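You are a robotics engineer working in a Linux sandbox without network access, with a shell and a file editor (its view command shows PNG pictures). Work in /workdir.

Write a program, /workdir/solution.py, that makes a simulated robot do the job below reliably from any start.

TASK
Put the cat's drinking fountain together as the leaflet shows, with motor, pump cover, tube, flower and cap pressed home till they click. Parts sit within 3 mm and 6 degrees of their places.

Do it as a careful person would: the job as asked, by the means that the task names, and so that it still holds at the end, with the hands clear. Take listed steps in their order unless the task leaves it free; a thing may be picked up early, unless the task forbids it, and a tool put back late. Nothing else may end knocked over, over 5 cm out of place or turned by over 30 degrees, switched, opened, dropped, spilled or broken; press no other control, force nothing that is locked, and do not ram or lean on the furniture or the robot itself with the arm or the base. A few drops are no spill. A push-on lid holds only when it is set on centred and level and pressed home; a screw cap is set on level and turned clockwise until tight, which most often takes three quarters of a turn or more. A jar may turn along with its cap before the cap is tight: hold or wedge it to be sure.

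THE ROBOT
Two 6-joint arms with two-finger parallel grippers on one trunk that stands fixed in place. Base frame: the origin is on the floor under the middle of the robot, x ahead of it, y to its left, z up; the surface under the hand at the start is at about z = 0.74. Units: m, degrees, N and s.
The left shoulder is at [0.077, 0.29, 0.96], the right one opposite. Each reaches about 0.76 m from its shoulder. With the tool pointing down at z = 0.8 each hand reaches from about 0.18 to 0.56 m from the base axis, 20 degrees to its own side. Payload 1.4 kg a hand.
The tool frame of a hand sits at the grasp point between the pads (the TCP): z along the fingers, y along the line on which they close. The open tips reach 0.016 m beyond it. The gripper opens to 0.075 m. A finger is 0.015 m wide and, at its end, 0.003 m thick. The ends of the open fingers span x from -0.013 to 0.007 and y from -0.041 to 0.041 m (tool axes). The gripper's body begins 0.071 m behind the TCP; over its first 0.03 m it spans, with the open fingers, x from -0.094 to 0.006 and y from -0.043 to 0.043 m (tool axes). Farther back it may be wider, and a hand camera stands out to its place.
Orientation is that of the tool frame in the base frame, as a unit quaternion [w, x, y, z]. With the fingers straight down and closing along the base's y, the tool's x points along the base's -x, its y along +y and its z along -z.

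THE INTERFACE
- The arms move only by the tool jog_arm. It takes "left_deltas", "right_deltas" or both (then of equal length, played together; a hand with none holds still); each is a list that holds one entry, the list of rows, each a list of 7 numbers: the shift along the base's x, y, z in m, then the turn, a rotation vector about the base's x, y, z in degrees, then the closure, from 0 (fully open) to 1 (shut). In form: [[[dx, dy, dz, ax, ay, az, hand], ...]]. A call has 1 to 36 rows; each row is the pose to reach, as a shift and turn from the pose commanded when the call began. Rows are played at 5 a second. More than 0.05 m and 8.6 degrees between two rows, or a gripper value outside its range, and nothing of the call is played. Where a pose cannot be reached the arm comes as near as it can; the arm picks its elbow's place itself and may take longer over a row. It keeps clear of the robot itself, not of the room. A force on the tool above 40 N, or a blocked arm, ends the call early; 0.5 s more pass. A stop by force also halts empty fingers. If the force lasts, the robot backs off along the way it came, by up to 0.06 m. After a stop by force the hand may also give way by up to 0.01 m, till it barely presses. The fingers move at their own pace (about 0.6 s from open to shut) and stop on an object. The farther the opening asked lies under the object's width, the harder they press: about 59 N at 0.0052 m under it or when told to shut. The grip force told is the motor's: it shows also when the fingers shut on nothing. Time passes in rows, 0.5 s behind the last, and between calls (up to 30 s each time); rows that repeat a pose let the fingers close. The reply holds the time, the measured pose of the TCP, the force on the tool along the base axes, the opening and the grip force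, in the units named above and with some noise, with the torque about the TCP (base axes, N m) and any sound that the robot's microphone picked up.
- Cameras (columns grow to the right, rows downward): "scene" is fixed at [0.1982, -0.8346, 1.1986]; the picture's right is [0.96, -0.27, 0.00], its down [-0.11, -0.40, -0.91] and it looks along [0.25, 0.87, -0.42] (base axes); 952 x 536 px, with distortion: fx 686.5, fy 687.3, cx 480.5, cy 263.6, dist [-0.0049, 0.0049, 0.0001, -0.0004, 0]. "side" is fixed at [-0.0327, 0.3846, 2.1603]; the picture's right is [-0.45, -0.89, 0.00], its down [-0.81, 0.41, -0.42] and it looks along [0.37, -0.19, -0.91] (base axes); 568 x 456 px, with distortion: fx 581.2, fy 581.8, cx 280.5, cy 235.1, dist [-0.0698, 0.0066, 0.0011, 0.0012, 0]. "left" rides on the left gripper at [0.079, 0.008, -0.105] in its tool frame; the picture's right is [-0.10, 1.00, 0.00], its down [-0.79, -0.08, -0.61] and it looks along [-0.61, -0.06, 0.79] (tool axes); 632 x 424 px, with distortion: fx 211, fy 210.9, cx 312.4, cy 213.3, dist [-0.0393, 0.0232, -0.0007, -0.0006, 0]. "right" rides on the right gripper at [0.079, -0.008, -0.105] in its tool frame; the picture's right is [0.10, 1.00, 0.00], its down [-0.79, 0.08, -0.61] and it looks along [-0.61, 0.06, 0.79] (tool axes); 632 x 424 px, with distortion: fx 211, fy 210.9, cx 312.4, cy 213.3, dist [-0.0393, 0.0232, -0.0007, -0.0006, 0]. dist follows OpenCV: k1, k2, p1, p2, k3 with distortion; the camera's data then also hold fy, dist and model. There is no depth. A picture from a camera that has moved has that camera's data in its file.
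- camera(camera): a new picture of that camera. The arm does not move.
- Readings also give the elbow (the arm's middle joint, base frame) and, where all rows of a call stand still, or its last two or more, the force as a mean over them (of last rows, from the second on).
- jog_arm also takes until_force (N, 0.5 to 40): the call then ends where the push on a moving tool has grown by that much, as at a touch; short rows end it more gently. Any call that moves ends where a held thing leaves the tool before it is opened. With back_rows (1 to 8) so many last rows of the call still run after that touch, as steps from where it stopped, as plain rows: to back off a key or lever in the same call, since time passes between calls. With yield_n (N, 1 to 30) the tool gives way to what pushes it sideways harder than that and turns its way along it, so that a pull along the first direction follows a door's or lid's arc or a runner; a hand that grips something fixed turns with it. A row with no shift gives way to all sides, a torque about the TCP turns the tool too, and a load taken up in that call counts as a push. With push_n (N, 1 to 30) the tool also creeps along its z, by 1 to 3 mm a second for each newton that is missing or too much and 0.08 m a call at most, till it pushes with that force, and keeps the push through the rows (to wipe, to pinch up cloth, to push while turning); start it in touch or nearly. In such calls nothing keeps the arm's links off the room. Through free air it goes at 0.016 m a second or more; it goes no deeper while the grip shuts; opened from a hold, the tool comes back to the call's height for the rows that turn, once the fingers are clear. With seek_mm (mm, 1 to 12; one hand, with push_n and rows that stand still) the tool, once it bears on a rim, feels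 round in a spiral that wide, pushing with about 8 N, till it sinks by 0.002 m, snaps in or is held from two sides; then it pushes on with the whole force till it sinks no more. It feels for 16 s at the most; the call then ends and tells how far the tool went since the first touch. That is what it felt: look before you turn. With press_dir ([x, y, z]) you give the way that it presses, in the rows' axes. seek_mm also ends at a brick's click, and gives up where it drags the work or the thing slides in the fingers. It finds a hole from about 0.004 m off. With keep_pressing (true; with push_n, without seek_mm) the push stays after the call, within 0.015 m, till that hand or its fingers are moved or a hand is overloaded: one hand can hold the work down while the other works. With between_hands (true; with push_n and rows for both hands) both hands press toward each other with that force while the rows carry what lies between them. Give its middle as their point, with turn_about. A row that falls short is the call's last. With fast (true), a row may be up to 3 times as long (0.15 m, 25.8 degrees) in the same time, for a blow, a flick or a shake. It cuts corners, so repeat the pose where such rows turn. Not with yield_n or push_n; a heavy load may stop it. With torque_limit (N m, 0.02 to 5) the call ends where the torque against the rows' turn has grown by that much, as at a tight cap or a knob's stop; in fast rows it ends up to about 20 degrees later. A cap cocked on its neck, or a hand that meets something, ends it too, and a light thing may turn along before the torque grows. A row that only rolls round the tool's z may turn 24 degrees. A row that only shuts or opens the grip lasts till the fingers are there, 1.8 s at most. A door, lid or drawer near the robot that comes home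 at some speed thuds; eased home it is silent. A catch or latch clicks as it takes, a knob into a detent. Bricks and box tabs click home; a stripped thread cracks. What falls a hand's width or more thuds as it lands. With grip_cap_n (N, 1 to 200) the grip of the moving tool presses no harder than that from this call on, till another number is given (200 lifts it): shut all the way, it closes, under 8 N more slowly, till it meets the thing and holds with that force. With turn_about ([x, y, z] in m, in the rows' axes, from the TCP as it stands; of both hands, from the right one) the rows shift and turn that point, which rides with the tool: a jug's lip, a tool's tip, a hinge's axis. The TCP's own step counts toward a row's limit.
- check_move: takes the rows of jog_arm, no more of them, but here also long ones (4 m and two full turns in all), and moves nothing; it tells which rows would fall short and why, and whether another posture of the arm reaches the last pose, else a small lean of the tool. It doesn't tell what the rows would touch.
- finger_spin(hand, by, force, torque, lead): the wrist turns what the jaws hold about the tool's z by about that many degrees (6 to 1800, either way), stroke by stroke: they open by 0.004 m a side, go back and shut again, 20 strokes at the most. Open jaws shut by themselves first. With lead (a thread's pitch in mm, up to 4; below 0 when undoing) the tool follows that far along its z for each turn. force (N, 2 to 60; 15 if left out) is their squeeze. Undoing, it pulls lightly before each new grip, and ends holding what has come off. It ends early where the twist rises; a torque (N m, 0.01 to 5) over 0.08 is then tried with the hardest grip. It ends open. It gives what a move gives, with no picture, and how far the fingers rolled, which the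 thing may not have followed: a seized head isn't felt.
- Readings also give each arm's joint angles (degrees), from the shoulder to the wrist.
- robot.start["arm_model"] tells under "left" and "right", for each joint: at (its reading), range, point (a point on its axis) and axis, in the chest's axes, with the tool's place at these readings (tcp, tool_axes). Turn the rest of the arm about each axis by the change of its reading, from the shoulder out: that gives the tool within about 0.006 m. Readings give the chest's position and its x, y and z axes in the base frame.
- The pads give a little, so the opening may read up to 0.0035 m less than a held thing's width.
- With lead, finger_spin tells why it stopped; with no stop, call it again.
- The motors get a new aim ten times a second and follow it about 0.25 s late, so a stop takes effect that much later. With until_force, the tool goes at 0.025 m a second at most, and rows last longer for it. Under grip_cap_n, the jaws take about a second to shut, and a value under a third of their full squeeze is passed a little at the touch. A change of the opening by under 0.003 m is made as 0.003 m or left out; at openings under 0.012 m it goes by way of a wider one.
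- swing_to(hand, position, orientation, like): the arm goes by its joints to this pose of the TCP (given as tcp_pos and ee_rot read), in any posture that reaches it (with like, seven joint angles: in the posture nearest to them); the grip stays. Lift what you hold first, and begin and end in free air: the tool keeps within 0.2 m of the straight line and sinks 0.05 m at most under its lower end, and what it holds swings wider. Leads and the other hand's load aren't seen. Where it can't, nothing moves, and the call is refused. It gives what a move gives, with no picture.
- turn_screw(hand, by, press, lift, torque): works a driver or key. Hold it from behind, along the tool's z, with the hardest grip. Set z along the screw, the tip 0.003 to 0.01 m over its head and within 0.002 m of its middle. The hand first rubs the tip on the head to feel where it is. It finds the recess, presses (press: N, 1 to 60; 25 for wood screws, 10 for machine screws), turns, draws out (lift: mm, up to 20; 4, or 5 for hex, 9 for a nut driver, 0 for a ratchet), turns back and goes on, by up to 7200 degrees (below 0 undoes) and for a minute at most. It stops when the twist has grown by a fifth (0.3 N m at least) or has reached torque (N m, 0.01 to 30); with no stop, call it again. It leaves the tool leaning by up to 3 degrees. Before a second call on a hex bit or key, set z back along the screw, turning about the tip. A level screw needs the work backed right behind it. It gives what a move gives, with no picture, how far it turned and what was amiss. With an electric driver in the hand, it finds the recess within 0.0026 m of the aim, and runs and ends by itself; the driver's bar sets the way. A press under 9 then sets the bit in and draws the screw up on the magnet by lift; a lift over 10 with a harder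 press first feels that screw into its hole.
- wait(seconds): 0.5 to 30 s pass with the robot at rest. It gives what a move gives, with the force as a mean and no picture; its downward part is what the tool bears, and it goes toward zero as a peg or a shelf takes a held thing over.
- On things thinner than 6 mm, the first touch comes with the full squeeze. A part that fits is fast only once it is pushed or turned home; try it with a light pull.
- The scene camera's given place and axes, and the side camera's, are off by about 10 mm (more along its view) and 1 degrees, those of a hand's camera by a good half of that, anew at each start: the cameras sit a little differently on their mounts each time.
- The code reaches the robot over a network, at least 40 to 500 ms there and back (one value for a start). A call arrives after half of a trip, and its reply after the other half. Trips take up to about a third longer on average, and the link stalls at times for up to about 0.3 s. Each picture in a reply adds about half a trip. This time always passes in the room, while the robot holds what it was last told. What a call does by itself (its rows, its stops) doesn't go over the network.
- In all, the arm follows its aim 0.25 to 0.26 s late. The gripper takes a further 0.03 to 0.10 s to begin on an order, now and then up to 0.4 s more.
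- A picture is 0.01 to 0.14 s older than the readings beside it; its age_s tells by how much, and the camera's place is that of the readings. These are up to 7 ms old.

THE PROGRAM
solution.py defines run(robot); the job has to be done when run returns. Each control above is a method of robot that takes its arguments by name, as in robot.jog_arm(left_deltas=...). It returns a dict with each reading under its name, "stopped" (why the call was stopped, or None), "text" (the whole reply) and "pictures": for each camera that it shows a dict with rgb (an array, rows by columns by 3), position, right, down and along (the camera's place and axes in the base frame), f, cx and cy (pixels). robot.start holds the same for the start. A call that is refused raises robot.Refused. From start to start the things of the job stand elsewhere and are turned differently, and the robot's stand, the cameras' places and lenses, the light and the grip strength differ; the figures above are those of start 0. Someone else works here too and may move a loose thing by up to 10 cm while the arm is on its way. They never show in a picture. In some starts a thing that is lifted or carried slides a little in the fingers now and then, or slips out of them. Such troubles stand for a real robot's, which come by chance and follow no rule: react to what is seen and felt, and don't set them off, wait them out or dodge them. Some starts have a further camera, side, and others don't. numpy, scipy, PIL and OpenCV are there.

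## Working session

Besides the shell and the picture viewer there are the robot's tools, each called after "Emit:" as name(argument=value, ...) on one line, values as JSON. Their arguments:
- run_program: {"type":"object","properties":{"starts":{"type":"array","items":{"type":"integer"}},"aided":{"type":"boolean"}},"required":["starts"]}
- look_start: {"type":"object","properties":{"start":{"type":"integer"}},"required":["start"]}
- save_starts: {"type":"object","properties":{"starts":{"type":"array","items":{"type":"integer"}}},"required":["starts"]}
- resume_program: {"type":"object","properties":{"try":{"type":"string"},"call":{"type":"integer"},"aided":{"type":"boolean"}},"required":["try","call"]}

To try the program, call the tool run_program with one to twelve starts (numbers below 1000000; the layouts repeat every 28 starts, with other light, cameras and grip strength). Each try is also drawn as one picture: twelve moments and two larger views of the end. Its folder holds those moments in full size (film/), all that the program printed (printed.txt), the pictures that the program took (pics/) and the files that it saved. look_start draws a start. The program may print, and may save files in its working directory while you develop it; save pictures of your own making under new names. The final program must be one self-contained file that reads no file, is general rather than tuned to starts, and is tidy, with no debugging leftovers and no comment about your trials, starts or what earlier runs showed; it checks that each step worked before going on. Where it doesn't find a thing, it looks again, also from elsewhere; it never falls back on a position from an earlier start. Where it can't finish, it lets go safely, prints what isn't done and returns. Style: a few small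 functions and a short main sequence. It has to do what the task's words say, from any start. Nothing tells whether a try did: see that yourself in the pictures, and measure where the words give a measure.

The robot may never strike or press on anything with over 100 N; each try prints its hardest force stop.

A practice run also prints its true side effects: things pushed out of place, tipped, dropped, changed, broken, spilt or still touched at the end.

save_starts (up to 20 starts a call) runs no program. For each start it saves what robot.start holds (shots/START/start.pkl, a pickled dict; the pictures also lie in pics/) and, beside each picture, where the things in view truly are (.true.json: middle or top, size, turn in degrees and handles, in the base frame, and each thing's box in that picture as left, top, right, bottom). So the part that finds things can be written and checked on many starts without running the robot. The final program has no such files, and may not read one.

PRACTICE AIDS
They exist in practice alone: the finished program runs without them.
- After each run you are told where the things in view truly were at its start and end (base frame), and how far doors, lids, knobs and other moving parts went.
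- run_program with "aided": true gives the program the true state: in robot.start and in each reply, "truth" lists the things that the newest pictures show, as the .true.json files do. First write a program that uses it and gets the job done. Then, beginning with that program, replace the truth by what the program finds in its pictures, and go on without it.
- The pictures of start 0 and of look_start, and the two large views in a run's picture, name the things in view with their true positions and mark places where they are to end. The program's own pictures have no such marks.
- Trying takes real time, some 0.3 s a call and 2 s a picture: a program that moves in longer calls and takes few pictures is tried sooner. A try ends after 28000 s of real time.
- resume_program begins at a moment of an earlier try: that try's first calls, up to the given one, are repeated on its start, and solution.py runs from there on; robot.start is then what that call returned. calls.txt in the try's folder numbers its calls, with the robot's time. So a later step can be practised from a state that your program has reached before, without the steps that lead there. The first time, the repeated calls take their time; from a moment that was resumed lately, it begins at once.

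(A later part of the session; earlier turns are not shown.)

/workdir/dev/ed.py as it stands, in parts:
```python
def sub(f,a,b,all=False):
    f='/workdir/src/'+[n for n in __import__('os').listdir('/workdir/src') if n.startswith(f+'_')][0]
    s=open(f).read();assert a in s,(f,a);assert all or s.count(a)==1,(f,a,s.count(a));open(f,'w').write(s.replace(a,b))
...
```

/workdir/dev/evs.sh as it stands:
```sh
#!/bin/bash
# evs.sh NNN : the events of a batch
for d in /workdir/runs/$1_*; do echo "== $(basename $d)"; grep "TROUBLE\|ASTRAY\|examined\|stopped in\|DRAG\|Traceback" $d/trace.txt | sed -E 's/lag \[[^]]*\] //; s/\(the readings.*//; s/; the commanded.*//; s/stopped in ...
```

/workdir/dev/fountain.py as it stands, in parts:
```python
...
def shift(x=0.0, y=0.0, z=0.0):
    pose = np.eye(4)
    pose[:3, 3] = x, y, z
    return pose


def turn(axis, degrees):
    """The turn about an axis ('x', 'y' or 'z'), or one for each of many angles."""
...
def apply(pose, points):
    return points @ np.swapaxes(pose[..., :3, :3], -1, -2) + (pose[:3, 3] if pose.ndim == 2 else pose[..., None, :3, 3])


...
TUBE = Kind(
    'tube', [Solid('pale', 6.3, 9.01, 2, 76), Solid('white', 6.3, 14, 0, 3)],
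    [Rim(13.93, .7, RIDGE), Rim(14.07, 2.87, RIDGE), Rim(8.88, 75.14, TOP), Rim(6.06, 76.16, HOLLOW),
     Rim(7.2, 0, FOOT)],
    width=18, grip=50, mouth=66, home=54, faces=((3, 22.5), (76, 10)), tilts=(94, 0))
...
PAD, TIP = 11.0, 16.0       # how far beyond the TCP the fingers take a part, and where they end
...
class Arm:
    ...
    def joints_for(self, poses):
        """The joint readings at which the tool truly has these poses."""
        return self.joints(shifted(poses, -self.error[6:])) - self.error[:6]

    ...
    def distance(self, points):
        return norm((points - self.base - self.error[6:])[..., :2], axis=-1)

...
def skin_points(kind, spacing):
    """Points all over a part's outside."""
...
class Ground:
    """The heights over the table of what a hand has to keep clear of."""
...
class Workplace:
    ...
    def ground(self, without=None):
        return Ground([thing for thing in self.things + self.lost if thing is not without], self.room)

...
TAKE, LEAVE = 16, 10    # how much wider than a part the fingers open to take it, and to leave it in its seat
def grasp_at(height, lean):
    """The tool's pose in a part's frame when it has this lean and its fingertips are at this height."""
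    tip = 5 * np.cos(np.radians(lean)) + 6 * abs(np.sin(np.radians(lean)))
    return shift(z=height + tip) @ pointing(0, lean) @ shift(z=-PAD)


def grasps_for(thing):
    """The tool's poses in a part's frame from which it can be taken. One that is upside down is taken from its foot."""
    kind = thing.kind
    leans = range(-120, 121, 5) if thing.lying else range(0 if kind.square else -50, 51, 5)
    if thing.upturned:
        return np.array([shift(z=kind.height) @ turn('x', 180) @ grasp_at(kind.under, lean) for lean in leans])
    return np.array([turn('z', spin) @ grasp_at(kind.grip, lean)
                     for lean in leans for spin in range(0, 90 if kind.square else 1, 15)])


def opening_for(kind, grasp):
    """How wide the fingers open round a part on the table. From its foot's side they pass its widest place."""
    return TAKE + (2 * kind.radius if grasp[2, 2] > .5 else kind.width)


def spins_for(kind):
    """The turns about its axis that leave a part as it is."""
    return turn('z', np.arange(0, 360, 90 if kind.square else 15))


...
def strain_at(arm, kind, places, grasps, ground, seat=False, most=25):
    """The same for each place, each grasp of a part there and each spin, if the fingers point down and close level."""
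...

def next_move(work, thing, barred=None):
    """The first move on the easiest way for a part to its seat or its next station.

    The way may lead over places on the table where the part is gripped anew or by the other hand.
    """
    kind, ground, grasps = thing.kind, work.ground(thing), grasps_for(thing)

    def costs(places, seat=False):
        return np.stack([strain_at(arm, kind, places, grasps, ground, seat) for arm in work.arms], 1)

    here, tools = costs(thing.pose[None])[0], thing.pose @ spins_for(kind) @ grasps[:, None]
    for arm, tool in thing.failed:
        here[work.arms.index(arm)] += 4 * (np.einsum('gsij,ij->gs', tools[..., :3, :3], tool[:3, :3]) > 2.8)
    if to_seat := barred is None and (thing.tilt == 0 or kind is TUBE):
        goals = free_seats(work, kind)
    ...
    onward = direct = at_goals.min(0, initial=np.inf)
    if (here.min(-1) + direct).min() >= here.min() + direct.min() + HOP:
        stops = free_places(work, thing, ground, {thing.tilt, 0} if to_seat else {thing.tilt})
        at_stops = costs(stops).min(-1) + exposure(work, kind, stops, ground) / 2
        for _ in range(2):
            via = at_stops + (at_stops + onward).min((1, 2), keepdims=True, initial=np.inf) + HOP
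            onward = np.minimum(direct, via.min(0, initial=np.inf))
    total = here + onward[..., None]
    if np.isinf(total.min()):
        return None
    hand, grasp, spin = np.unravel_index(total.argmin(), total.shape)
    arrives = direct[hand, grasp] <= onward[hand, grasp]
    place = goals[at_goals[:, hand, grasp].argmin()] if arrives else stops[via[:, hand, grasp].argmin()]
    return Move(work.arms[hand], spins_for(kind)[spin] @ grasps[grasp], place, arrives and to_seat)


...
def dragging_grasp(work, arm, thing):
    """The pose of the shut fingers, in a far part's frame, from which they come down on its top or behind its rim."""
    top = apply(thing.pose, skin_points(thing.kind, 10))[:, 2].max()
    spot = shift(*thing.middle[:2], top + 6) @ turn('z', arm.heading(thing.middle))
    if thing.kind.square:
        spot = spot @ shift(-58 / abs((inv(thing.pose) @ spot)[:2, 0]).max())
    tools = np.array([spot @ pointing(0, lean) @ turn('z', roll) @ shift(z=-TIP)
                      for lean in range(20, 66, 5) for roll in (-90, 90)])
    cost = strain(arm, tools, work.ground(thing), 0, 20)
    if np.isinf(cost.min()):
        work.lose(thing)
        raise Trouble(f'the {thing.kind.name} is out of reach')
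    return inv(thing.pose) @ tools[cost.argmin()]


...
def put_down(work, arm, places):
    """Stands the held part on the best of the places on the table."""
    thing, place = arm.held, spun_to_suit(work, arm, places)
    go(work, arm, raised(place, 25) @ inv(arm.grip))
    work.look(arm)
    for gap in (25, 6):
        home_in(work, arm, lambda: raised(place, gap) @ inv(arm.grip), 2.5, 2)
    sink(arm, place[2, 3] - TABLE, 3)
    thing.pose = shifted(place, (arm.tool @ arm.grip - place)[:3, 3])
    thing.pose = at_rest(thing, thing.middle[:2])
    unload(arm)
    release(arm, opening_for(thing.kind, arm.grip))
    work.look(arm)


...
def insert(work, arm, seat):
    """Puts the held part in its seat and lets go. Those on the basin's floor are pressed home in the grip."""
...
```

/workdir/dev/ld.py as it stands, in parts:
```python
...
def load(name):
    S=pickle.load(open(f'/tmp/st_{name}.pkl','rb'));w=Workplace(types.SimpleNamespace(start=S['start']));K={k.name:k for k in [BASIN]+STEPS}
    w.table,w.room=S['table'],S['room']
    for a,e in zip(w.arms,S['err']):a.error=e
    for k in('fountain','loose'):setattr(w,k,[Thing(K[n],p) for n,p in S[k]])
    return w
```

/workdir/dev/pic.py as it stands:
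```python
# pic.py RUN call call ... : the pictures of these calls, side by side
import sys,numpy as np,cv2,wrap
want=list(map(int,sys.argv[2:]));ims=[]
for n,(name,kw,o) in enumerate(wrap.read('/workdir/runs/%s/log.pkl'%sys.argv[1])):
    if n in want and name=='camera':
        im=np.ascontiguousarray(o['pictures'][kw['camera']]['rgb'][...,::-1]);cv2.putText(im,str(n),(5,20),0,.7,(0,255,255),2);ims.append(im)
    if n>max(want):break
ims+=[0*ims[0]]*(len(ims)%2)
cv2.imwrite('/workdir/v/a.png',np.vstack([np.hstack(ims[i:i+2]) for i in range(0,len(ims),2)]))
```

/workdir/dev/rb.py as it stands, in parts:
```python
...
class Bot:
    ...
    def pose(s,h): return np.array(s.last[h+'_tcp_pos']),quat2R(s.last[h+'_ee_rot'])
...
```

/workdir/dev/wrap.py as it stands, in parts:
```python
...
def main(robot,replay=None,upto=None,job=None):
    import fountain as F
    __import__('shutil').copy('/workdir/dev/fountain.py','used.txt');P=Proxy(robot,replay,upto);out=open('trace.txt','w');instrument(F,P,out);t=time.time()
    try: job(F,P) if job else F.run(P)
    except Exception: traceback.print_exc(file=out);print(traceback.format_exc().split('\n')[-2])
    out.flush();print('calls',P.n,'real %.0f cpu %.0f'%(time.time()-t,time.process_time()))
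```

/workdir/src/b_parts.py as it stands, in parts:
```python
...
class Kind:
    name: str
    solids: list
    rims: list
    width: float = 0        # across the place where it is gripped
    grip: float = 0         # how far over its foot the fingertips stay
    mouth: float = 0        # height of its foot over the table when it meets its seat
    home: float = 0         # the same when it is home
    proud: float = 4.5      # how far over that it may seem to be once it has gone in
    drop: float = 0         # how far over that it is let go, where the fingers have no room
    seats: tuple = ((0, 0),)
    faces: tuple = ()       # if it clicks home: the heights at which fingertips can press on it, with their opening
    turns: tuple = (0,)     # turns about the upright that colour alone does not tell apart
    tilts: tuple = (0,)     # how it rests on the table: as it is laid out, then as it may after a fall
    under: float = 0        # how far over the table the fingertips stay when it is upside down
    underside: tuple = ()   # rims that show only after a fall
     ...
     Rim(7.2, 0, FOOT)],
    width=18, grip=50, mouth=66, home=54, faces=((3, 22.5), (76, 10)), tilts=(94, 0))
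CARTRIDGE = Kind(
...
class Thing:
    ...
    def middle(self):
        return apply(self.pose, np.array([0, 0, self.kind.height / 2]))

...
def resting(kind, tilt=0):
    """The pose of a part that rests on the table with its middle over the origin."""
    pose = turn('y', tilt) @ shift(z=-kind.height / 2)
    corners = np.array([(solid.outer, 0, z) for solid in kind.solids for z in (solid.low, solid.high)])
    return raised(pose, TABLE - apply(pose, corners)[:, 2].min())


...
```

```bash
cd /workdir/dev; grep -i "tube" ../runs/041_start143/printed.txt | head; ./q 041_start143 331 356 | grep "@"; PYTHONPATH=.:$PYTHONPATH timeout 200 python pic.py 041_start143 334 342 354 361 399 415
```

```text
#331 @l [0.1 0.5 -0.7 -0.2 -0.1 0.] 
#334 @l [1.6 1. 0.2 0. 0.3 0.4] 
#337 @l [-0.3 0.7 0.3 -0. -0. 0.1] 
#342 @l [-0.1 0.3 0.1 -0.1 -0.1 0.] hold 170/57
#354 @l [-0.7 -0.3 0.7 0. 0.1 0.] 
```

View /workdir/v/a.png

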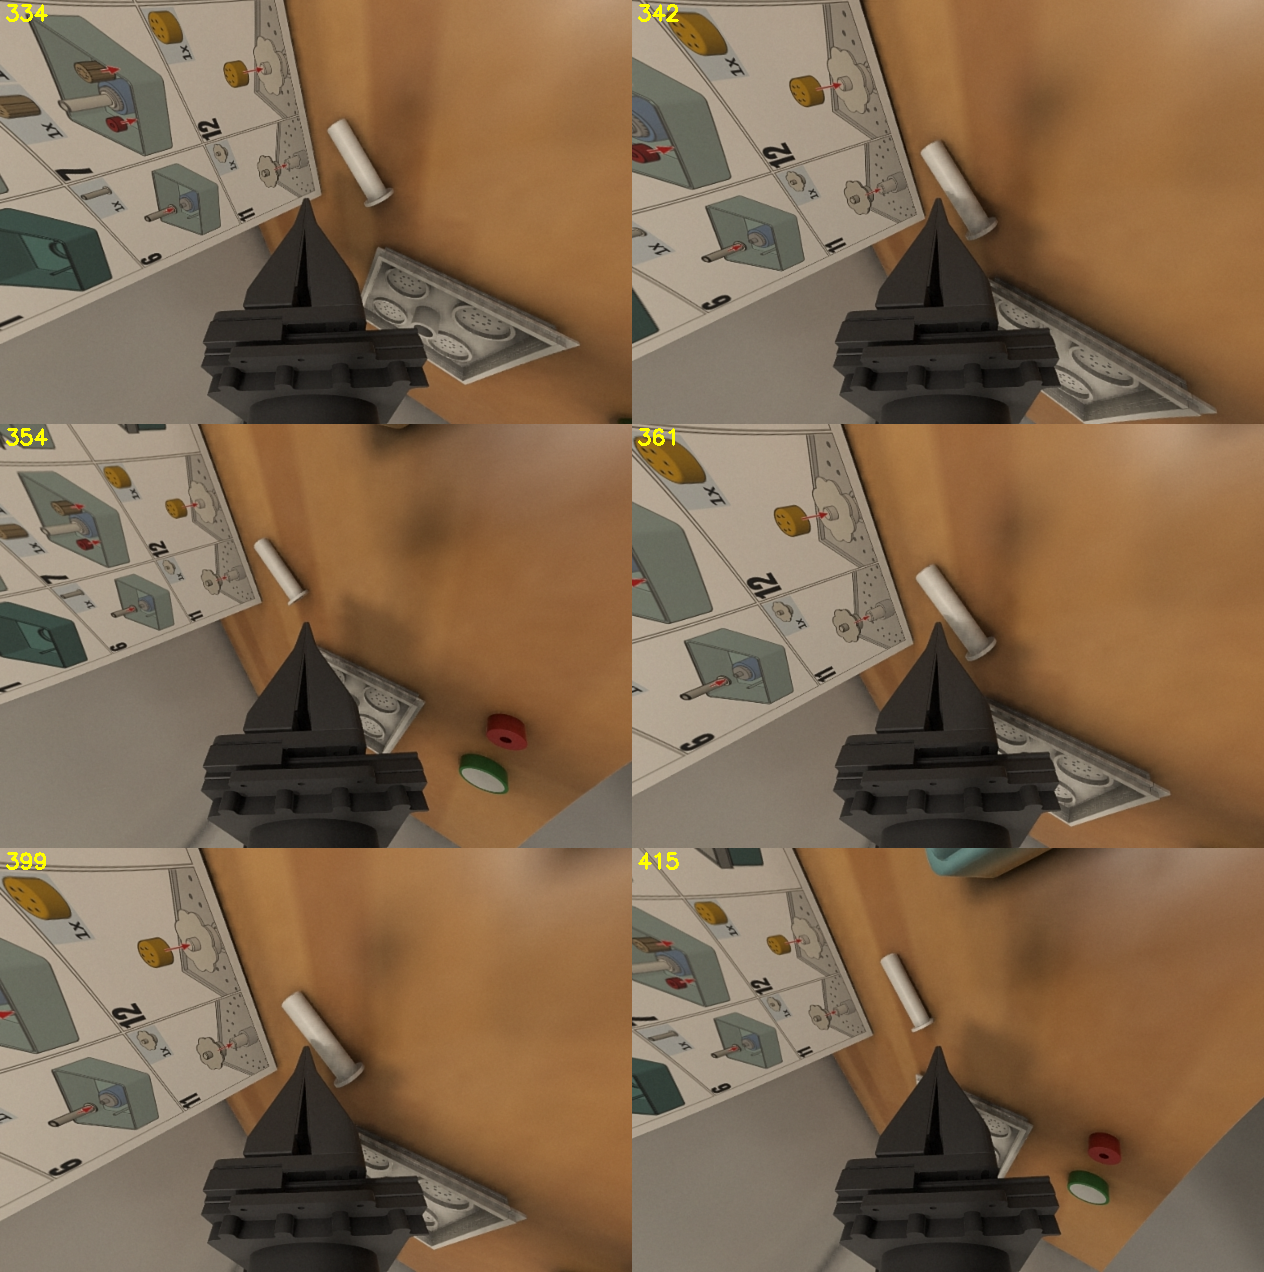

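```bash
cd /workdir/dev; cat st.py ld.py; cat ../src/e_arm.py | sed -n 1,120p
```

```text
# replays a run with the code it used, and pickles the plain state at the first call of a function after call n
import sys,os,types,numpy as np,wrap,io,contextlib,pickle
run,n,fn=sys.argv[1],int(sys.argv[2]),sys.argv[3]
F=types.ModuleType('old');sys.modules['old']=F;exec(compile(open('/workdir/runs/%s/used.txt'%run).read(),'old','exec'),F.__dict__)
P=wrap.Proxy(None,'/workdir/runs/%s/log.pkl'%run,None,None);f=getattr(F,fn)
def g(w,*a,**k):
    if P.n>=n:
        S=dict(table=w.table,room=w.room,err=[a.error for a in w.arms],start={k:v for k,v in P.start.items() if k!='pictures'},
          **{k:[(t.kind.name,t.pose) for t in getattr(w,k)] for k in('fountain','loose')})
        pickle.dump(S,open(f'/tmp/st_{run}_{n}.pkl','wb'));raise wrap.End('saved at %d'%P.n)
    return f(w,*a,**k)
setattr(F,fn,g)
try:
    with contextlib.redirect_stdout(io.StringIO()):F.run(P)
except BaseException as e:print(repr(e))
from lab import *
def load(name):
    S=pickle.load(open(f'/tmp/st_{name}.pkl','rb'));w=Workplace(types.SimpleNamespace(start=S['start']));K={k.name:k for k in [BASIN]+STEPS}
    w.table,w.room=S['table'],S['room']
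    for a,e in zip(w.arms,S['err']):a.error=e
    for k in('fountain','loose'):setattr(w,k,[Thing(K[n],p) for n,p in S[k]])
    return w


# ---------------------------------------------------------------- the arms

UPPER_ARM, FOREARM, ELBOW_BEND, WRIST, HAND = 264.0, 252.2, 13.77, 74.0, (44.0, 0.0, 166.3)
JOINT_RANGES = np.array([(-145, 170), (-85, 115), (ELBOW_BEND + 13, 172), (-85, 85), (5, 175), (-115, 115)])
WIDEST = 75.0
PAD, TIP = 11.0, 16.0       # how far beyond the TCP the fingers take a part, and where they end
WRIST_GIVE = 5.7            # degrees for each newton metre
# How far an arm's readings may be off: each joint's (degrees), then the place of its base (mm).
ARM_DOUBT = np.array([.5, .6, 1.5, 2, 1.5, 2.5, 12, 4, 5])


def pose_in(reply, hand):
    pose = shift(*1000 * np.array(reply[hand + '_tcp_pos']))
    pose[:3, :3] = Rotation.from_quat(np.roll(reply[hand + '_ee_rot'], -1)).as_matrix()
    return pose


class Arm:
    """One arm. Its poses are true ones: what the pictures show of its readings' error is allowed for."""

    def __init__(self, robot, hand):
        self.robot, self.hand, self.side = robot, hand, 1 if hand == 'left' else -1
        self.base = np.array([60.0, 300 * self.side, 960])
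        self.reply, self.opening, self.post = robot.start, WIDEST, None
        self.error, self.error_spread = np.zeros(9), np.diag(ARM_DOUBT ** 2)
        self.upward = self.reading[2, :3]   # which way was up, in the tool's axes, when a picture last placed it
        self.mount, self.mount_share = None, -1
        self.lag = np.zeros(3)              # how far the tool has fallen behind its commands since it last moved freely
        self.bracing = np.zeros(6)          # how far the joints are told to go on, against a push
        self.clicks = 0                     # how many parts were heard to click home, less those that popped out again
        self.held = self.grip = None        # the thing in its fingers, and that thing's pose in the tool's frame

    def joints(self, poses):
        wrist = apply(poses, -np.array([HAND]))[..., 0, :] - self.base
        swing = angle_of(wrist[..., 1], wrist[..., 0])
        rest = turn('z', -swing) @ poses
        pitch = angle_of(rest[..., 0, 2], rest[..., 2, 2]) % 360
        rest = turn('y', -pitch) @ rest
        out = norm(wrist[..., :2], axis=-1) - 20 - WRIST * np.sin(np.radians(pitch))
        up = wrist[..., 2] - WRIST * np.cos(np.radians(pitch))
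        stretch = (out ** 2 + up ** 2 - UPPER_ARM ** 2 - FOREARM ** 2) / (2 * UPPER_ARM * FOREARM)
        bend = np.arccos(np.clip(stretch, -1, 1))
        shoulder = angle_of(out, up) - angle_of(FOREARM * np.sin(bend), UPPER_ARM + FOREARM * np.cos(bend))
        elbow = np.degrees(bend) + ELBOW_BEND
        return np.stack([-self.side * swing, shoulder, elbow, pitch - shoulder - elbow,
                         90 - self.side * angle_of(-rest[..., 1, 2], rest[..., 2, 2]),
                         -self.side * angle_of(-rest[..., 0, 1], rest[..., 0, 0])], -1)

    def tool_at(self, joints):
        swing, shoulder, elbow, pitch, sway, roll = np.moveaxis(joints, -1, 0)
        return (shift(*self.base) @ turn('z', -self.side * swing) @ shift(x=20) @ turn('y', shoulder)
                @ shift(z=UPPER_ARM) @ turn('y', elbow - ELBOW_BEND) @ shift(z=FOREARM)
                @ turn('y', pitch + ELBOW_BEND) @ shift(z=WRIST)
                @ turn('x', self.side * (90 - sway)) @ turn('z', -self.side * roll) @ shift(*HAND))

    def truly(self, reading, error=None):
        return self.pose_for(self.joints(reading), error)

    def pose_for(self, joints, error=None):
        """The tool's true pose at these joint readings."""
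        error = self.error if error is None else error
        return shifted(self.tool_at(joints + error[:6]), error[6:])

    def joints_for(self, poses):
        """The joint readings at which the tool truly has these poses."""
        return self.joints(shifted(poses, -self.error[6:])) - self.error[:6]

    def elbow(self, poses):
        """The least that the elbow may be bent by: when it is nearly straight, the readings go far wrong."""
        read, ideal = self.joints_for(poses)[..., 2], self.joints(poses)[..., 2]
        return np.minimum(read, ideal) - .3 * abs(read - ideal)

    def leeway(self, poses):
        """How many degrees the joints stay from their limits."""
        joints = self.joints_for(poses)
        joints[..., 2] = self.elbow(poses)
        return np.minimum(joints - JOINT_RANGES[:, 0], JOINT_RANGES[:, 1] - joints).min(-1)

    def distance(self, points):
        return norm((points - self.base - self.error[6:])[..., :2], axis=-1)

    def heading(self, point):
        return angle_of(point[1] - self.base[1], point[0] - self.base[0])

    def within_reach(self, poses):
        """The poses, drawn in where they are too far out, and with no joint past its end."""
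        inward = unit((self.base - poses[..., :3, 3]) * [1, 1, 0])
        options = np.array([shifted(poses, by * inward) for by in range(0, 120, 3)])
        first = (self.elbow(options) > JOINT_RANGES[2, 0]).argmax(0)
        return self.pose_for(np.clip(self.joints_for(shifted(poses, 3 * first[..., None] * inward)), *JOINT_RANGES.T))

    def error_effect(self, reading):
        """How each of the nine errors shifts and turns the tool."""
        tool = self.truly(reading)
        steps = [step_between(tool, self.truly(reading, self.error + .01 * way)) for way in np.eye(9)]
        return np.transpose(steps) / .01

    def doubt(self, reading):
        """How far the tool may be from where it is taken to be, along and about its own axes."""
        effect = np.kron(np.eye(2), reading[:3, :3].T) @ self.error_effect(reading)
        tipped = max(np.degrees(norm(reading[2, :3] - self.upward)) - 20, 0)
        play = np.repeat([1.3 + .06 * tipped, .2 + .016 * tipped], 3)
        return np.sqrt(np.diag(effect @ self.error_spread @ effect.T)) + play

    def learn(self, reading, seen):
        """Takes in that a picture showed the tool at one pose while it read another."""
        effect, self.upward = self.error_effect(reading), reading[2, :3]
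        self.error_spread += np.diag([.03] * 3 + [.08] * 3 + [.7] * 3) ** 2
        noise = np.diag([1, 1, 1, .3, .3, .3]) ** 2
        gain = self.error_spread @ effect.T @ inv(effect @ self.error_spread @ effect.T + noise)
        self.error = self.error + gain @ step_between(self.truly(reading), seen)
        self.error[6:] += step_between(self.truly(reading), seen)[:3]
        self.error_spread -= gain @ effect @ self.error_spread

    @property
    def reading(self):
        return pose_in(self.reply, self.hand)
```

```bash
cd /workdir/dev; sed -n 120,215p ../src/e_arm.py; export PYTHONPATH=.:$PYTHONPATH; (timeout 500 python st.py 044_start143 200 fetch &  timeout 500 python st.py 041_start143 200 fetch; wait); ls /tmp/st_*
```

```text
    @property
    def tool(self):
        return self.truly(self.reading)

    @property
    def width(self):
        return 1000 * self.reply[self.hand + '_width']

    @property
    def push(self):
        """With how many newtons the tool presses down."""
        return self.reply.get(self.hand + '_mean force', self.reply[self.hand + '_ft_force'])[2]

    @property
    def holds(self):
        return self.held is not None and self.width > 3

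    def listen(self, reply):
        heard = ' '.join(re.findall('heard:.*', reply['text']))
        self.clicks += len(re.findall('snap|click', heard)) - heard.count('pop')
        return reply

    def view(self):
        picture = self.listen(self.robot.camera(camera=self.hand))['pictures'][self.hand]
        if self.mount_share < .9 and self.opening == WIDEST:
            mount, share = true_mount(picture, self.reading, self.width)
            if share > self.mount_share:
                self.mount, self.mount_share = mount, share
        view = View(picture, self.tool, self.mount)
        view.blank_out(self.tool, self.width)
        view.arm, view.reading = self, self.reading
        return view

    def move(self, poses, pace=30.0, rest=2, **options):
        """Moves through the poses with at most pace mm a row, and rests there."""
        rows = [self.reading]
        for pose in poses:
            start, step = rows[-1], step_between(rows[-1], self.tool_at(self.joints_for(pose)))
            count = int(max(norm(step[:3]) / pace, norm(step[3:]) / 7)) + 1
            rows += [stepped(start, step * k / count) for k in range(1, count + 1)]
        rows += rows[-1:] * rest
        for first in range(0, len(rows) - 1, 36):
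            steps = [step_between(rows[first], row) / [1000, 1000, 1000, 1, 1, 1] for row in rows[first + 1:first + 37]]
            deltas = [[*step.tolist(), 1 - self.opening / WIDEST] for step in steps]
            try:
                self.reply = self.listen(self.robot.jog_arm(**{self.hand + '_deltas': [deltas]}, **options))
            except self.robot.Refused as refusal:
                raise Trouble(f'a move of the {self.hand} arm was refused') from refusal
            if self.reply['stopped'] or 'meet the other arm' in self.reply['text']:
                self.lag, self.bracing = np.zeros(3), np.zeros(6)
                raise Trouble(f'the {self.hand} arm was stopped')
        self.lag = self.lag + (rows[-1] - self.reading)[:3, 3]

    def nudge(self, step, pace=10.0):
        self.move([stepped(self.tool, np.r_[step, 0, 0, 0][:6])], pace)

    def bear(self, down, push):
        """Goes down by a step, with the soft wrist braced against a push: it would give way, and shove sideways."""
        joints, before = self.joints_for(self.tool), self.bracing
        levers = np.degrees(((self.pose_for(joints + np.eye(6)) - self.tool) @ shift(z=TIP))[:, 2, 3]) / 1000
        self.bracing = -WRIST_GIVE * max(push, 0) * levers * [0, 0, 0, 1, 1, 0]
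        self.move([raised(self.pose_for(joints + self.bracing - before), -down)], 3)

    def relax(self):
        """Stops pushing sideways."""
        if norm(self.lag[:2]) > 4:
            self.nudge(-self.lag * [1, 1, 0])

    def rise(self, by):
        self.move([self.within_reach(raised(self.tool, by))], 8)

    def off(self, pose):
        """How far the tool is from a pose; height and turns count less."""
        return norm(step_between(self.tool, pose) * [1, 1, .4, .4, .4, .4])

    def steer(self, pose, within=1.5):
        """Goes to a pose in free air, and makes up for how far the soft joints fall short."""
        for _ in range(5):
            if self.off(pose) < within:
                return
            self.nudge(step_between(self.tool, pose) * [1, 1, 1, .8, .8, .8])
            if self.push > 14 or norm(self.lag[:2]) > 8:
                self.relax()
                raise Blocked(f'the {self.hand} hand met something')
        if self.off(pose) > within + 3:
            raise Trouble(f'the {self.hand} hand does not get there')

    def set_fingers(self, opening, **options):
        self.opening = float(np.clip(opening, 0, WIDEST))
        self.move([], rest=6, **options)
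End('saved at 225')
End('saved at 283')
/tmp/st_038_start136_20.pkl
/tmp/st_038_start136_672.pkl
/tmp/st_041_start143_200.pkl
/tmp/st_044_start143_200.pkl
```

```bash
cd /workdir/dev; cat > t1.py <<'E'
from ld import *
import time
for name in ('041_start143_200','044_start143_200'):
    w=load(name);t=[x for x in w.loose if x.kind is TUBE][0];g=w.ground(t)
    print(name,t.middle.round(),t.pose[:3,2].round(2),w.arms[0].distance(t.middle).round())
    for h in (-2,4,10,20,30,50,64):
        gr=np.array([grasp_at(h,l) for l in range(-120,121,5)])
        c=strain_at(w.arms[0],TUBE,t.pose[None],gr,g)[0];print(' ',h,c.min().round(1),-120+5*np.unravel_index(c.argmin(),c.shape)[0])
w=load('041_start143_200');a=w.arms[0];g=Ground([],w.room*0)
print('reach by heading')
for hd in range(0,181,15):
    out=[]
    for hs,ls in (((50,),120),((8,50,64),120),((8,50,64),140)):
        gr=np.array([grasp_at(h,l) for h in hs for l in range(-ls,ls+1,5)])
        rs=np.arange(540,720,5);pl=np.array([shift(60+r,300)@turn('z',hd)@resting(TUBE,94) for r in rs])
        c=strain_at(a,TUBE,pl,gr,g).min((1,2));out.append(rs[np.isfinite(c)].max())
    print(hd,out)
E
PYTHONPATH=.:$PYTHONPATH timeout 300 python t1.py
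```

```text
041_start143_200 [670. 224. 752.] [ 0.5 -0.8 -0.1] 634.0
  -2 2.4 120
  4 2.8 120
  10 3.7 120
  20 inf -120
  30 inf -120
  50 inf -120
  64 inf -120
044_start143_200 [672. 227. 752.] [ 0.5 -0.8 -0.1] 633.0
  -2 2.4 120
  4 2.7 120
  10 3.6 120
  20 inf -120
  30 inf -120
  50 inf -120
  64 inf -120
reach by heading
0 [np.int64(560), np.int64(605), np.int64(690)]
15 [np.int64(560), np.int64(615), np.int64(680)]
30 [np.int64(555), np.int64(620), np.int64(660)]
45 [np.int64(545), np.int64(620), np.int64(630)]
60 [np.int64(565), np.int64(625), np.int64(630)]Traceback (most recent call last):
  File "/workdir/dev/t1.py", line 16, in <module>
    c=strain_at(a,TUBE,pl,gr,g).min((1,2));out.append(rs[np.isfinite(c)].max())
                                                      ~~~~~~~~~~~~~~~~~~~~~~^^
    return umr_maximum(a, axis, None, out, keepdims, initial, where)
ValueError: zero-size array to reduction operation maximum which has no identity
```

```bash
cd /workdir/dev; cat > t1.py <<'E'
from ld import *
for name in ('041_start143_200',):
    w=load(name);t=[x for x in w.loose if x.kind is TUBE][0];g=w.ground(t);print(w.arms[0].error.round(1))
    for h in (10,12,14,16):
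      for L in (120,135):
        ls=np.arange(-L,L+1,5);gr=np.array([grasp_at(h,l) for l in ls])
        c=strain_at(w.arms[0],TUBE,t.pose[None],gr,g)[0];i,j=np.unravel_index(c.argmin(),c.shape);T=t.pose@spins_for(TUBE)[j]@gr[i]
        print(' ',h,c.min().round(1),ls[i],w.arms[0].joints_for(T).round(),T[2,:3].round(2))
a=w.arms[0];a.error*=0;g=Ground([],w.room*0)
print('reach by heading')
for hd in range(0,181,15):
    out=[]
    for hs,ls in (((50,),120),((50,),135),((14,50,62),120),((14,50,62),135)):
        gr=np.array([grasp_at(h,l) for h in hs for l in range(-ls,ls+1,5)])
        rs=np.arange(480,720,5);pl=np.array([shift(60+r,300)@turn('z',hd)@resting(TUBE,94) for r in rs])
        c=strain_at(a,TUBE,pl,gr,g).min((1,2));out.append(int(rs[np.isfinite(c)].max()))
    print(hd,out)
E
PYTHONPATH=.:$PYTHONPATH timeout 300 python t1.py; python - <<'E'
import pickle,numpy as np
L=pickle.load(open('/workdir/layouts.pkl','rb'));print(type(L),len(L));
x=L[0] if isinstance(L,(list,dict)) else None;print(str(x)[:600])
E
```

```text
[  0.6   0.1  -0.5  -2.3   2.4   2.  -19.    0.4   0.3]
  10 3.7 120 [  4.  75.  38.  43.  75. -56.] [-0.4  0.3 -0.9]
  10 3.7 120 [  4.  75.  38.  43.  75. -56.] [-0.4  0.3 -0.9]
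  12 inf -120 [  -7.  128.   14. -123.   58.   57.] [-0.6  0.   0.8]
  12 inf -135 [  -9.  126.   14. -113.   44.   54.] [-0.8  0.   0.7]
  14 inf -120 [  -6.  128.   14. -123.   58.   57.] [-0.6  0.   0.8]
  14 inf -135 [  -9.  126.   14. -113.   44.   54.] [-0.8  0.   0.7]
  16 inf -120 [  -6.  128.   14. -123.   58.   57.] [-0.6  0.   0.8]
  16 inf -135 [  -9.  126.   14. -113.   44.   54.] [-0.8  0.   0.7]
reach by heading
0 [585, 650, 620, 685]
15 [580, 645, 615, 680]
30 [575, 635, 620, 660]
45 [565, 615, 620, 635]
60 [585, 600, 650, 650]
75 [550, 550, 605, 605]
90 [525, 525, 595, 595]
105 [550, 550, 610, 610]
120 [605, 605, 645, 645]
135 [655, 655, 660, 660]
150 [685, 685, 695, 695]
165 [705, 705, 715, 715]
180 [710, 710, 715, 715]
<class 'dict'> 28
[{'name': 'fountain basin', 'centre': [0.52, 0.05, 0.775], 'size': [0.16, 0.16, 0.07], 'yaw': -90.0, 'tilt': 0, 'foot_top_z': [0.74, 0.81], 'box': [245, 188, 339, 275]}, {'name': 'pump rotor', 'centre': [0.636, 0.119, 0.754], 'size': [0.023, 0.023, 0.029], 'yaw': 79.0, 'tilt': 0, 'foot_top_z': [0.74, 0.769]}, {'name': 'pump sleeve', 'centre': [0.489, 0.197, 0.756], 'size': [0.056, 0.056, 0.032], 'yaw': -97.0, 'tilt': 0, 'foot_top_z': [0.74, 0.772], 'box': [353, 192, 381, 225]}, {'name': 'level float', 'centre': [0.482, -0.12, 0.749], 'size': [0.026, 0.026, 0.018], 'yaw': -40.0, 'tilt': 0, 'foo
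```

```bash
cd /workdir/dev; cat ed.py; cat > e1.py <<'E'
from ed import *
sub('b',"""    mouth: float = 0        # height of its foot over the table when it meets its seat
""","""    ends: tuple = ()        # the same for grips by its ends, for when it lies too far off
    mouth: float = 0        # height of its foot over the table when it meets its seat
""")
sub('b',"width=18, grip=50, mouth=66,","width=18, grip=50, ends=(-3, 64), mouth=66,")
sub('i','''def grasps_for(thing):''','''def grasps_for(thing, ends=()):''')
sub('i','''    return np.array([turn('z', spin) @ grasp_at(kind.grip, lean)
                     for lean in leans for spin in range(0, 90 if kind.square else 1, 15)])
''','''    return np.array([turn('z', spin) @ grasp_at(kind.grip, lean)
                     for lean in leans for spin in range(0, 90 if kind.square else 1, 15)]
                    + [grasp_at(height, lean) for height in ends for lean in leans if abs(lean) > 60])
''')
sub('i','''    """How wide the fingers open round a part on the table. From its foot's side they pass its widest place."""
    return TAKE + (2 * kind.radius if grasp[2, 2] > .5 else kind.width)
''','''    """How wide the fingers open round a part on the table. At its foot or from that side they pass its widest place."""
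    return TAKE + (2 * kind.radius if grasp[2, 2] > .5 or (grasp @ shift(z=PAD))[2, 3] < 8 else kind.width)
''')
sub('i','def next_move(work, thing, barred=None):','def next_move(work, thing, barred=None, ends=()):')
sub('i','work.ground(thing), grasps_for(thing)\n','work.ground(thing), grasps_for(thing, ends)\n')
sub('i','''    if np.isinf(total.min()):
        return None
''','''    if np.isinf(total.min()):
        return next_move(work, thing, barred, kind.ends) if kind.ends != ends else None
''')
sub('i','''    top = apply(thing.pose, skin_points(thing.kind, 10))[:, 2].max()
''','''    skin = apply(thing.pose, skin_points(thing.kind, 10))
    top = skin[norm((skin - thing.middle)[:, :2], axis=1) < thing.kind.radius + 1, 2].max()
''')
sub('j','opening_for(thing.kind, arm.grip))','opening_for(thing.kind, inv(arm.grip)))')
E
python e1.py; cat > t2.py <<'E'
from ld import *
import time
for name in ('041_start143_200','044_start143_200'):
    w=load(name);t=[x for x in w.loose if x.kind is TUBE][0];t0=time.time();m=next_move(w,t);print(time.time()-t0)
    print(m.arm.hand,m.grasp.round(2),m.place.round(1),m.is_seat,opening_for(TUBE,m.grasp),m.arm.joints_for(t.pose@m.grasp).round())
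E
PYTHONPATH=.:$PYTHONPATH timeout 300 python t2.py; cat stub.py; grep -n "NEXT_MOVE\|next_move" wrap.py; grep -n "FETCH" ../runs/044_start143/trace.txt | head -3;  grep -n "FETCH" ../runs/041_start143/trace.txt | head -3
```

```text
def sub(f,a,b,all=False):
    f='/workdir/src/'+[n for n in __import__('os').listdir('/workdir/src') if n.startswith(f+'_')][0]
    s=open(f).read();assert a in s,(f,a);assert all or s.count(a)==1,(f,a,s.count(a));open(f,'w').write(s.replace(a,b))
def put(f,start,end,new):
    """replaces from the line starting with start up to (not including) end"""
    f='/workdir/src/'+[n for n in __import__('os').listdir('/workdir/src') if n.startswith(f+'_')][0]
    s=open(f).read();i=s.index(start);j=s.index(end,i+1) if end else len(s);open(f,'w').write(s[:i]+new+s[j:])
6.00478458404541
left [[ 0.5 -0.3  0.8 -9.2]
 [ 0.1  1.   0.2 -2.5]
 [-0.9  0.   0.5 -5.8]
 [ 0.   0.   0.   1. ]] [[  0.   -0.9  -0.5 447. ]
 [ -0.1  -0.5   0.9 475.2]
 [ -1.    0.   -0.1 754.3]
 [  0.    0.    0.    1. ]] False 44 [  3.  71.  45.  40.  75. -57.]
5.820131540298462
left [[ 0.5 -0.3  0.8 -9.2]
 [ 0.1  1.   0.2 -2.5]
 [-0.9  0.   0.5 -5.8]
 [ 0.   0.   0.   1. ]] [[ -0.    0.9   0.5 437. ]
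 [  0.1   0.5  -0.9 568.8]
 [ -1.    0.   -0.1 754.3]
 [  0.    0.    0.    1. ]] False 44 [  3.  71.  45.  40.  74. -58.]
import sys
sys.path.insert(0,'/workdir/dev')
import wrap
def run(robot): wrap.main(robot)
110:    traced('survey',aft_survey);traced('next_move',aft_move);traced('insert');traced('check_seat',aft_insert)
286:#225 FETCH  tube[671.7 227.2 751.8]
431:#331 FETCH  tube[654.7 309.5 751.6]
528:#402 FETCH  tube[654.6 310.  751.6]
372:#283 FETCH  tube[670.  224.  751.7]
468:#354 FETCH  tube[658.1 222.4 751.6]
500:#372 FETCH  tube[658.1 223.6 751.6]
```

```bash
cd /workdir/dev; ./q 044_start143 222 226; cat > ../solution.py <<'E'
import sys
sys.path.insert(0,'/workdir/dev')
import wrap
def run(robot): wrap.main(robot,'/workdir/runs/044_start143/log.pkl',225)
E
python -c "import lab"; cat pre.py; timeout 400 env PYTHONPATH=/workdir/dev:$PYTHONPATH python pre.py 044_start143 225 | tail -5
```

```text
#222 @l [0.2 0.3 0.1 0.3 -0.1 0.1] h0.63 e[-0.7 -0.1 0.4] f14.7/15 t1.3/0 basi 357/88
#222 RELEASE left 66
#223 l set_fingers [468.7 52. 789.5] L[-0.1 1.4 -0.3] F -0.1 w 65.8 e[-0.7 -0.1 0.1] f14.9/15 t1.2/0
#224 l release [467.6 52.7 813.7] L[1. 0.8 2.5] F -1.3 w 65.8 
#224 CHECK_SEAT left
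#225 @l [-0.2 0.4 -0.5 0.1 -0. 0.1] basi 533/84
#225 seated sleeve off [0. -1. -0.1] ([0.755, 0.787], 0, -28.0) -81.0 check 143/0.73 0.5 [0.6 -0.5 -0. -0.5 -0.2 -0.] due 0
#225 SEARCH 
#225 NEXT_MOVE tube[671.7 227.2 751.8] None
#225 no plan
#225 FETCH tube[671.7 227.2 751.8]
#225 CLEAR tube[671.7 227.2 751.8] [-228.4 27.2 0.] 46
#225 NEXT_MOVE float[526.1 163. 749.1] 
#225 plan left lean -5 r 486 joints [9. 66. 53. 64. 82. 82.] to [428. 396. 740.] False
#225 PICK left float[526.1 163. 749.1] [0.2 0.9 24.5]
# pre-flight: the wrapper and the program on a logged run, as far as its calls stay the same
import lab,wrap,os,sys
os.makedirs('/tmp/pre',exist_ok=True);os.chdir('/tmp/pre')
try:wrap.main(None,'/workdir/runs/%s/log.pkl'%sys.argv[1],int(sys.argv[2]))
except wrap.End as e:print('end',e)
print(open('trace.txt').read()[-400:])
#225  plan left lean 120 r 588 joints [  3.  71.  45.  40.  74. -58.] to [437.  568.8 754.3] False
#225  plan left lean 120 r 588 joints [  3.  71.  45.  40.  74. -58.] to [437.  568.8 754.3] False
#225 PICK  left tube[671.7 227.2 751.8] [-9.2 -2.5 -5.8]
#226    jog l travel [467.4  53.1 813.1] lag [1.  0.8 2.5] F -1.3 w 65.8 
```

Emit:
resume_program(try="044_start143", call=225, aided=true)

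```text
start 143: the program ran to its end; ended at 2091 s after 1011 calls; force stops 0; side effects: none; picture: runs/045_start143/film.png
truly, at the start (base frame, m): fountain basin middle [0.587, 0.04, 0.775], turned -84.0 degrees; pump rotor middle [0.464, 0.454, 0.754], turned 142.0 degrees; pump sleeve middle [0.596, 0.231, 0.756], turned 24.0 degrees; level float middle [0.53, 0.161, 0.749], turned 53.0 degrees; mineral cartridge middle [0.479, -0.114, 0.761], turned -117.0 degrees; filter holder middle [0.597, 0.417, 0.753], turned -104.0 degrees; carbon filter middle [0.44, 0.004, 0.748], turned -31.0 degrees; carbon filter middle [0.78, -0.214, 0.748], turned -7.0 degrees; carbon filter middle [0.567, -0.092, 0.748], turned -102.0 degrees; carbon filter middle [0.45, 0.159, 0.748], turned 106.0 degrees; drinking dish middle [0.611, -0.22, 0.757], turned -87.0 degrees; pump motor middle [0.474, 0.23, 0.755], turned 68.0 degrees; pump cover middle [0.423, 0.375, 0.757], turned -58.0 degrees; riser tube middle [0.67, 0.224, 0.752], turned -59.0 degrees; flower spout middle [0.449, -0.305, 0.753], turned 172.0 degrees; bubbler cap middle [0.51, -0.393, 0.748], turned 48.0 degrees
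truly, at the end (base frame, m): fountain basin middle [0.474, 0.049, 0.775], turned -81.0 degrees; pump rotor middle [0.474, 0.049, 0.775], turned 84.0 degrees; pump sleeve middle [0.475, 0.048, 0.771], turned -28.0 degrees; level float middle [0.466, 0.098, 0.757], turned -180.0 degrees; mineral cartridge middle [0.482, 0.0, 0.769], turned -48.0 degrees; filter holder middle [0.475, 0.048, 0.813], turned -171.0 degrees; carbon filter middle [0.444, 0.003, 0.811], turned 9.0 degrees; carbon filter middle [0.508, 0.091, 0.811], turned -88.0 degrees; carbon filter middle [0.519, 0.018, 0.811], turned -63.0 degrees; carbon filter middle [0.433, 0.079, 0.811], turned -4.0 degrees; drinking dish middle [0.475, 0.048, 0.83], turned -81.0 degrees; pump motor middle [0.474, 0.049, 0.763], turned 47.0 degrees; pump cover middle [0.474, 0.049, 0.789], turned -110.0 degrees; riser tube middle [0.474, 0.049, 0.832], turned -164.0 degrees; flower spout middle [0.474, 0.049, 0.871], turned -148.0 degrees; bubbler cap middle [0.474, 0.049, 0.884], turned 118.0 degrees
Trying again: the tube lies badly in the fingers
Trying again: the left arm was stopped
Trying again: the dish does not go into its seat
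Trying again: the basin has been moved
Trying again: the right arm was stopped
Trying again: the basin has been moved
The fountain is put together.
calls 1236 real 2043 cpu 120
```

```bash
cd /workdir/dev; ./evs.sh 045; ./q 045_start143 225 275 170
```

```text
== 045_start143
#260 TROUBLE Trouble the tube lies badly in the fingers
#262 jog l travel [461.2 261.6 835.6] F 0.0 w 0.0 relerr [-49.4 3. -82.5] foot 64.9/-9 tilt 39.1/94 the held thing left the tool
#661 DRAG right filter[ 776.4 -220.8 748.3] [-1. -0.1 0. ]
#883 TROUBLE Trouble the dish does not go into its seat
#919 TROUBLE Moved the basin has been moved
#949 jog r pick [ 445.5 -165.9 796.9] F -1.2 w 11.3 relerr [ 9.9 -4.9 -18.5] foot 18.0/0 tilt 0.3/0 the held thing left the tool
#975 TROUBLE Moved the basin has been moved
#225 @l [-0.2 0.4 -0.5 0.1 -0. 0.1] basi 533/84
#225 seated sleeve off [0. -1. -0.1] ([0.755, 0.787], 0, -28.0) -81.0 check 143/0.73 0.5 [0.6 -0.5 -0. -0.5 -0.2 -0.] due 0
#225 SEARCH 
#225 NEXT_MOVE tube[671.7 227.2 751.8] None
#225 NEXT_MOVE tube[671.7 227.2 751.8] None (-3, 64)
#225 plan left lean 120 r 588 joints [3. 71. 45. 40. 74. -58.] to [437. 568.8 754.3] False
#225 plan left lean 120 r 588 joints [3. 71. 45. 40. 74. -58.] to [437. 568.8 754.3] False
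#225 PICK left tube[671.7 227.2 751.8] [-9.2 -2.5 -5.8]
#226 l travel [647.2 261.8 825.4] L[0.3 1.2 -0.6] F 0.8 w 65.8 
#227 l set_fingers [647. 261.7 823.] L[0.2 0.1 2.4] F -0.2 w 43.5 
#228 @l [0.5 0.8 0.8 -0.2 -0.2 -0.] basi 329/89
#229 l steer [643.4 263.4 791.4] L[0.7 -0. 0.] F 0.6 w 43.5 
#230 @l [0.6 -0.6 0.1 -0.4 -0. -0.] basi 207/87
#231 l steer [644.5 264.5 764.1] L[-0.3 -0.3 -0.2] F -0.1 w 43.5 
#232 @l [-0.1 -0.6 -0.2 -0.1 -0. -0.] basi 144/91
#233 l set_fingers [644.4 264.1 762.8] L[-0.4 -0.5 1.] F 0.0 w 26.1 
#234 l pick [644. 263.8 781.6] L[0.1 -0.2 2.2] F -0.7 w 26.1 e[-0.8 -5.5 1.2] f32.2/14 t93.7/94
#235 @l [-0.1 0.4 -0.2 -0.1 0.1 -0.] h0.70 e[-2.4 -4.1 1.1] f31.7/14 t92.9/94 basi 181/89
#235 PUT_DOWN left [437. 568.8 754.3]
#236 l travel [434.3 574.2 820.9] L[-0.3 0.5 0.5] F 0.0 w 26.1 e[1.4 -2.5 -1.1] f70.9/47 t94.3/95
#237 @l [1.2 1. -0.5 0.1 -0.2 0.1] h0.80 e[0.2 -2.8 -0.5] f70.3/47 t94.3/95 basi 59/74
#238 l steer [433.7 575.8 789.1] L[-0.1 -0.3 0.2] F 0.3 w 26.1 e[0.7 -4.6 0.6] f39.1/17 t94.2/95
#239 @l [0.1 -1.2 0.5 0. -0.1 -0.1] h0.80 e[0.5 -3.2 0.1] f39.5/17 t94.1/95 basi 8/88
#240 l steer [432.6 575.7 770.7] L[0.8 -0.5 -0.2] F 0.4 w 26.1 e[1. -4. -0.3] f20.7/-2 t93.7/95
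#241 @l [0.4 -0.5 -0.5 0.1 0. -0.] h0.81 e[0.7 -3.5 0.2] f20.2/-2 t93.8/95 basi 3/100
#241 SINK left 14.289544097394469 3
#242 l sink [432.8 574.8 766.8] L[1. -0.1 0.2] F 0.3 w 26.1 e[1. -3.1 0.7] f16.8/-5 t93.9/95
#243 l sink [432.5 574.9 764.6] L[1.3 -0.2 -0.1] F 0.6 w 26.1 e[0.3 -3.2 0.9] f14.6/-8 t93.9/95
#244 l sink [432.7 574.7 763.5] L[1.1 -0. -1.5] F 2.1 w 26.1 e[0.1 -3. 1.] f13.5/-9 t93.9/94
#245 l sink [432.7 575.1 762.6] L[1. -0.4 -3.1] F 4.5 w 26.1 e[-0.1 -3.4 0.7] f12.6/-8 t93.7/94
#246 l unload [433. 574.6 763.] L[0.7 0.1 -1.1] F 1.5 w 26.1 e[-0.4 -2.9 0.2] f13.1/-8 t93.6/94
#246 RELEASE left 44
#247 l set_fingers [433.1 575.1 762.4] L[0.6 -0.4 -0.4] F 0.4 w 44.1 e[-0.5 -3.4 1.] f12.4/-9 t93.7/94
#248 l release [433.7 575.1 796.5] L[0. -0.4 3.5] F -0.9 w 44.1 
#249 @l [0.6 -0.5 -1. 0.1 -0.1 0.1] 
#249 SEARCH 
#249 NEXT_MOVE tube[454.2 536.7 751.6] None
#249 plan left lean -60 r 460 joints [-21. 61. 64. 64. 121. 100.] to [428. 396. 740.] False
#249 PICK left tube[454.2 536.7 751.6] [-9.5 0. 63.2]
#251 l travel [467.1 513.4 815.2] L[-0. 0.6 -0.2] F 0.4 w 44.1 
#252 l set_fingers [467.2 512.9 814.9] L[-0.1 0.5 0.3] F 0.8 w 34.2 
#253 @l [-0.5 -0.2 1.3 -0.4 -0.4 0.1] 
#254 l steer [466.9 515.9 784.8] L[0.1 -0.3 -0.1] F 0.4 w 34.2 
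#255 @l [0.6 -1.2 -0.1 -0.7 -0.2 -0.] 
#256 l steer [466.5 515.7 757.9] L[0.2 0.1 1.5] F 0.6 w 34.2 
#257 @l [-0.1 -0.2 0.1 -0.6 -0.1 -0.] 
#258 l set_fingers [465.4 515.4 758.] L[1.1 0.2 1.4] F 0.7 w 16.8 
#259 l pick [465.5 515.8 776.4] L[1. -0.2 3.1] F -0.8 w 16.8 e[2.6 -6.6 -1.3] f33.0/10 t94.2/94
#260 @l [0.1 -0.1 -0.3 -0.5 -0. -0.] h1.00 e[2.3 -6.8 -1.1] f33.1/10 t94.6/94 
#260 PUT_DOWN left [428. 396. 740.]
#260 TROUBLE Trouble the tube lies badly in the fingers
#260 LET_GO left
#261 l let_go [465.5 515.8 776.1] L[1. -0.3 3.] F -0.6 w 16.5 e[2.3 -6.9 -1.2] f33.2/10 t94.6/94
#262 l travel [461.2 261.6 835.6] L[0. 0. 0.] F 0.0 w 0.0 e[-49.4 3. -82.5] f64.9/-9 t39.1/94 stopped in row 36 (left hand): the hthing left the tool; the commanded pose 
#262 TROUBLE Trouble the left arm was stopped
#262 LET_GO left
#263 l let_go [461.2 261.6 835.6] L[0. 0. 0.] F 0.0 w 0.0 e[-49.4 3. -82.5] f64.9/-9 t39.1/94
#263 LOSE tube [494.3 264.2 834.4] true off [-46.3 3.8 -82.4]
#263 RELEASE left 16.0
#264 l set_fingers [461.3 261.7 835.6] L[-0.1 -0.1 0.] F -0.2 w 15.9 e[-49.5 2.9 -82.5] f64.9/-9 t39.1/94
#265 l release [460.9 261.3 871.5] L[0.3 0.3 2.1] F -1.3 w 15.9 
#265 SEARCH 
#266 l travel [478. 265.4 941.7] L[-0.2 0.4 0.3] F -0.6 w 15.9 
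#267 l set_fingers [477.8 264.6 941.9] L[0.2 0.8 -0.2] F -0.6 w 74.5 
#268 @l [-0.5 2.4 1.4 0.2 0.4 0.2] basi 595/80
#268 NEXT_MOVE tube[445.5 270.1 751.6] None
#268 plan left lean -45 r 362 joints [15. 30. 143. -33. 115. 24.] to [428. 452. 740.] False
#268 PICK left tube[445.5 270.1 751.6] [-7.8 0. 65.6]
#269 l travel [418.9 261. 810.5] L[0.7 -0.2 -0.6] F 0.7 w 74.5 
#270 l set_fingers [419. 261.2 810.6] L[-0.1 -0.2 -0.1] F 0.2 w 34.5 
#271 @l [-2.4 0.4 1.2 -0.2 0. -0.] basi 114/79
#272 l steer [418.3 261.2 782.1] L[1.2 -0.5 0.3] F 0.7 w 34.5 
#273 @l [0.3 -0.1 0.6 -0.2 -0.1 -0.1] basi 59/97 hold 564/49
#274 l steer [418.7 260.6 757.7] L[1.3 -0.2 0.] F 1.4 w 34.5 
#275 follow filter holder [592.7 418.2 753.3] -> [592.7 418.2 753.3] False true off [4.3 -1.2 -0.3]
#275 @l [0.9 -0.7 0.1 0.2 -0.3 0.1] basi 59/98
```

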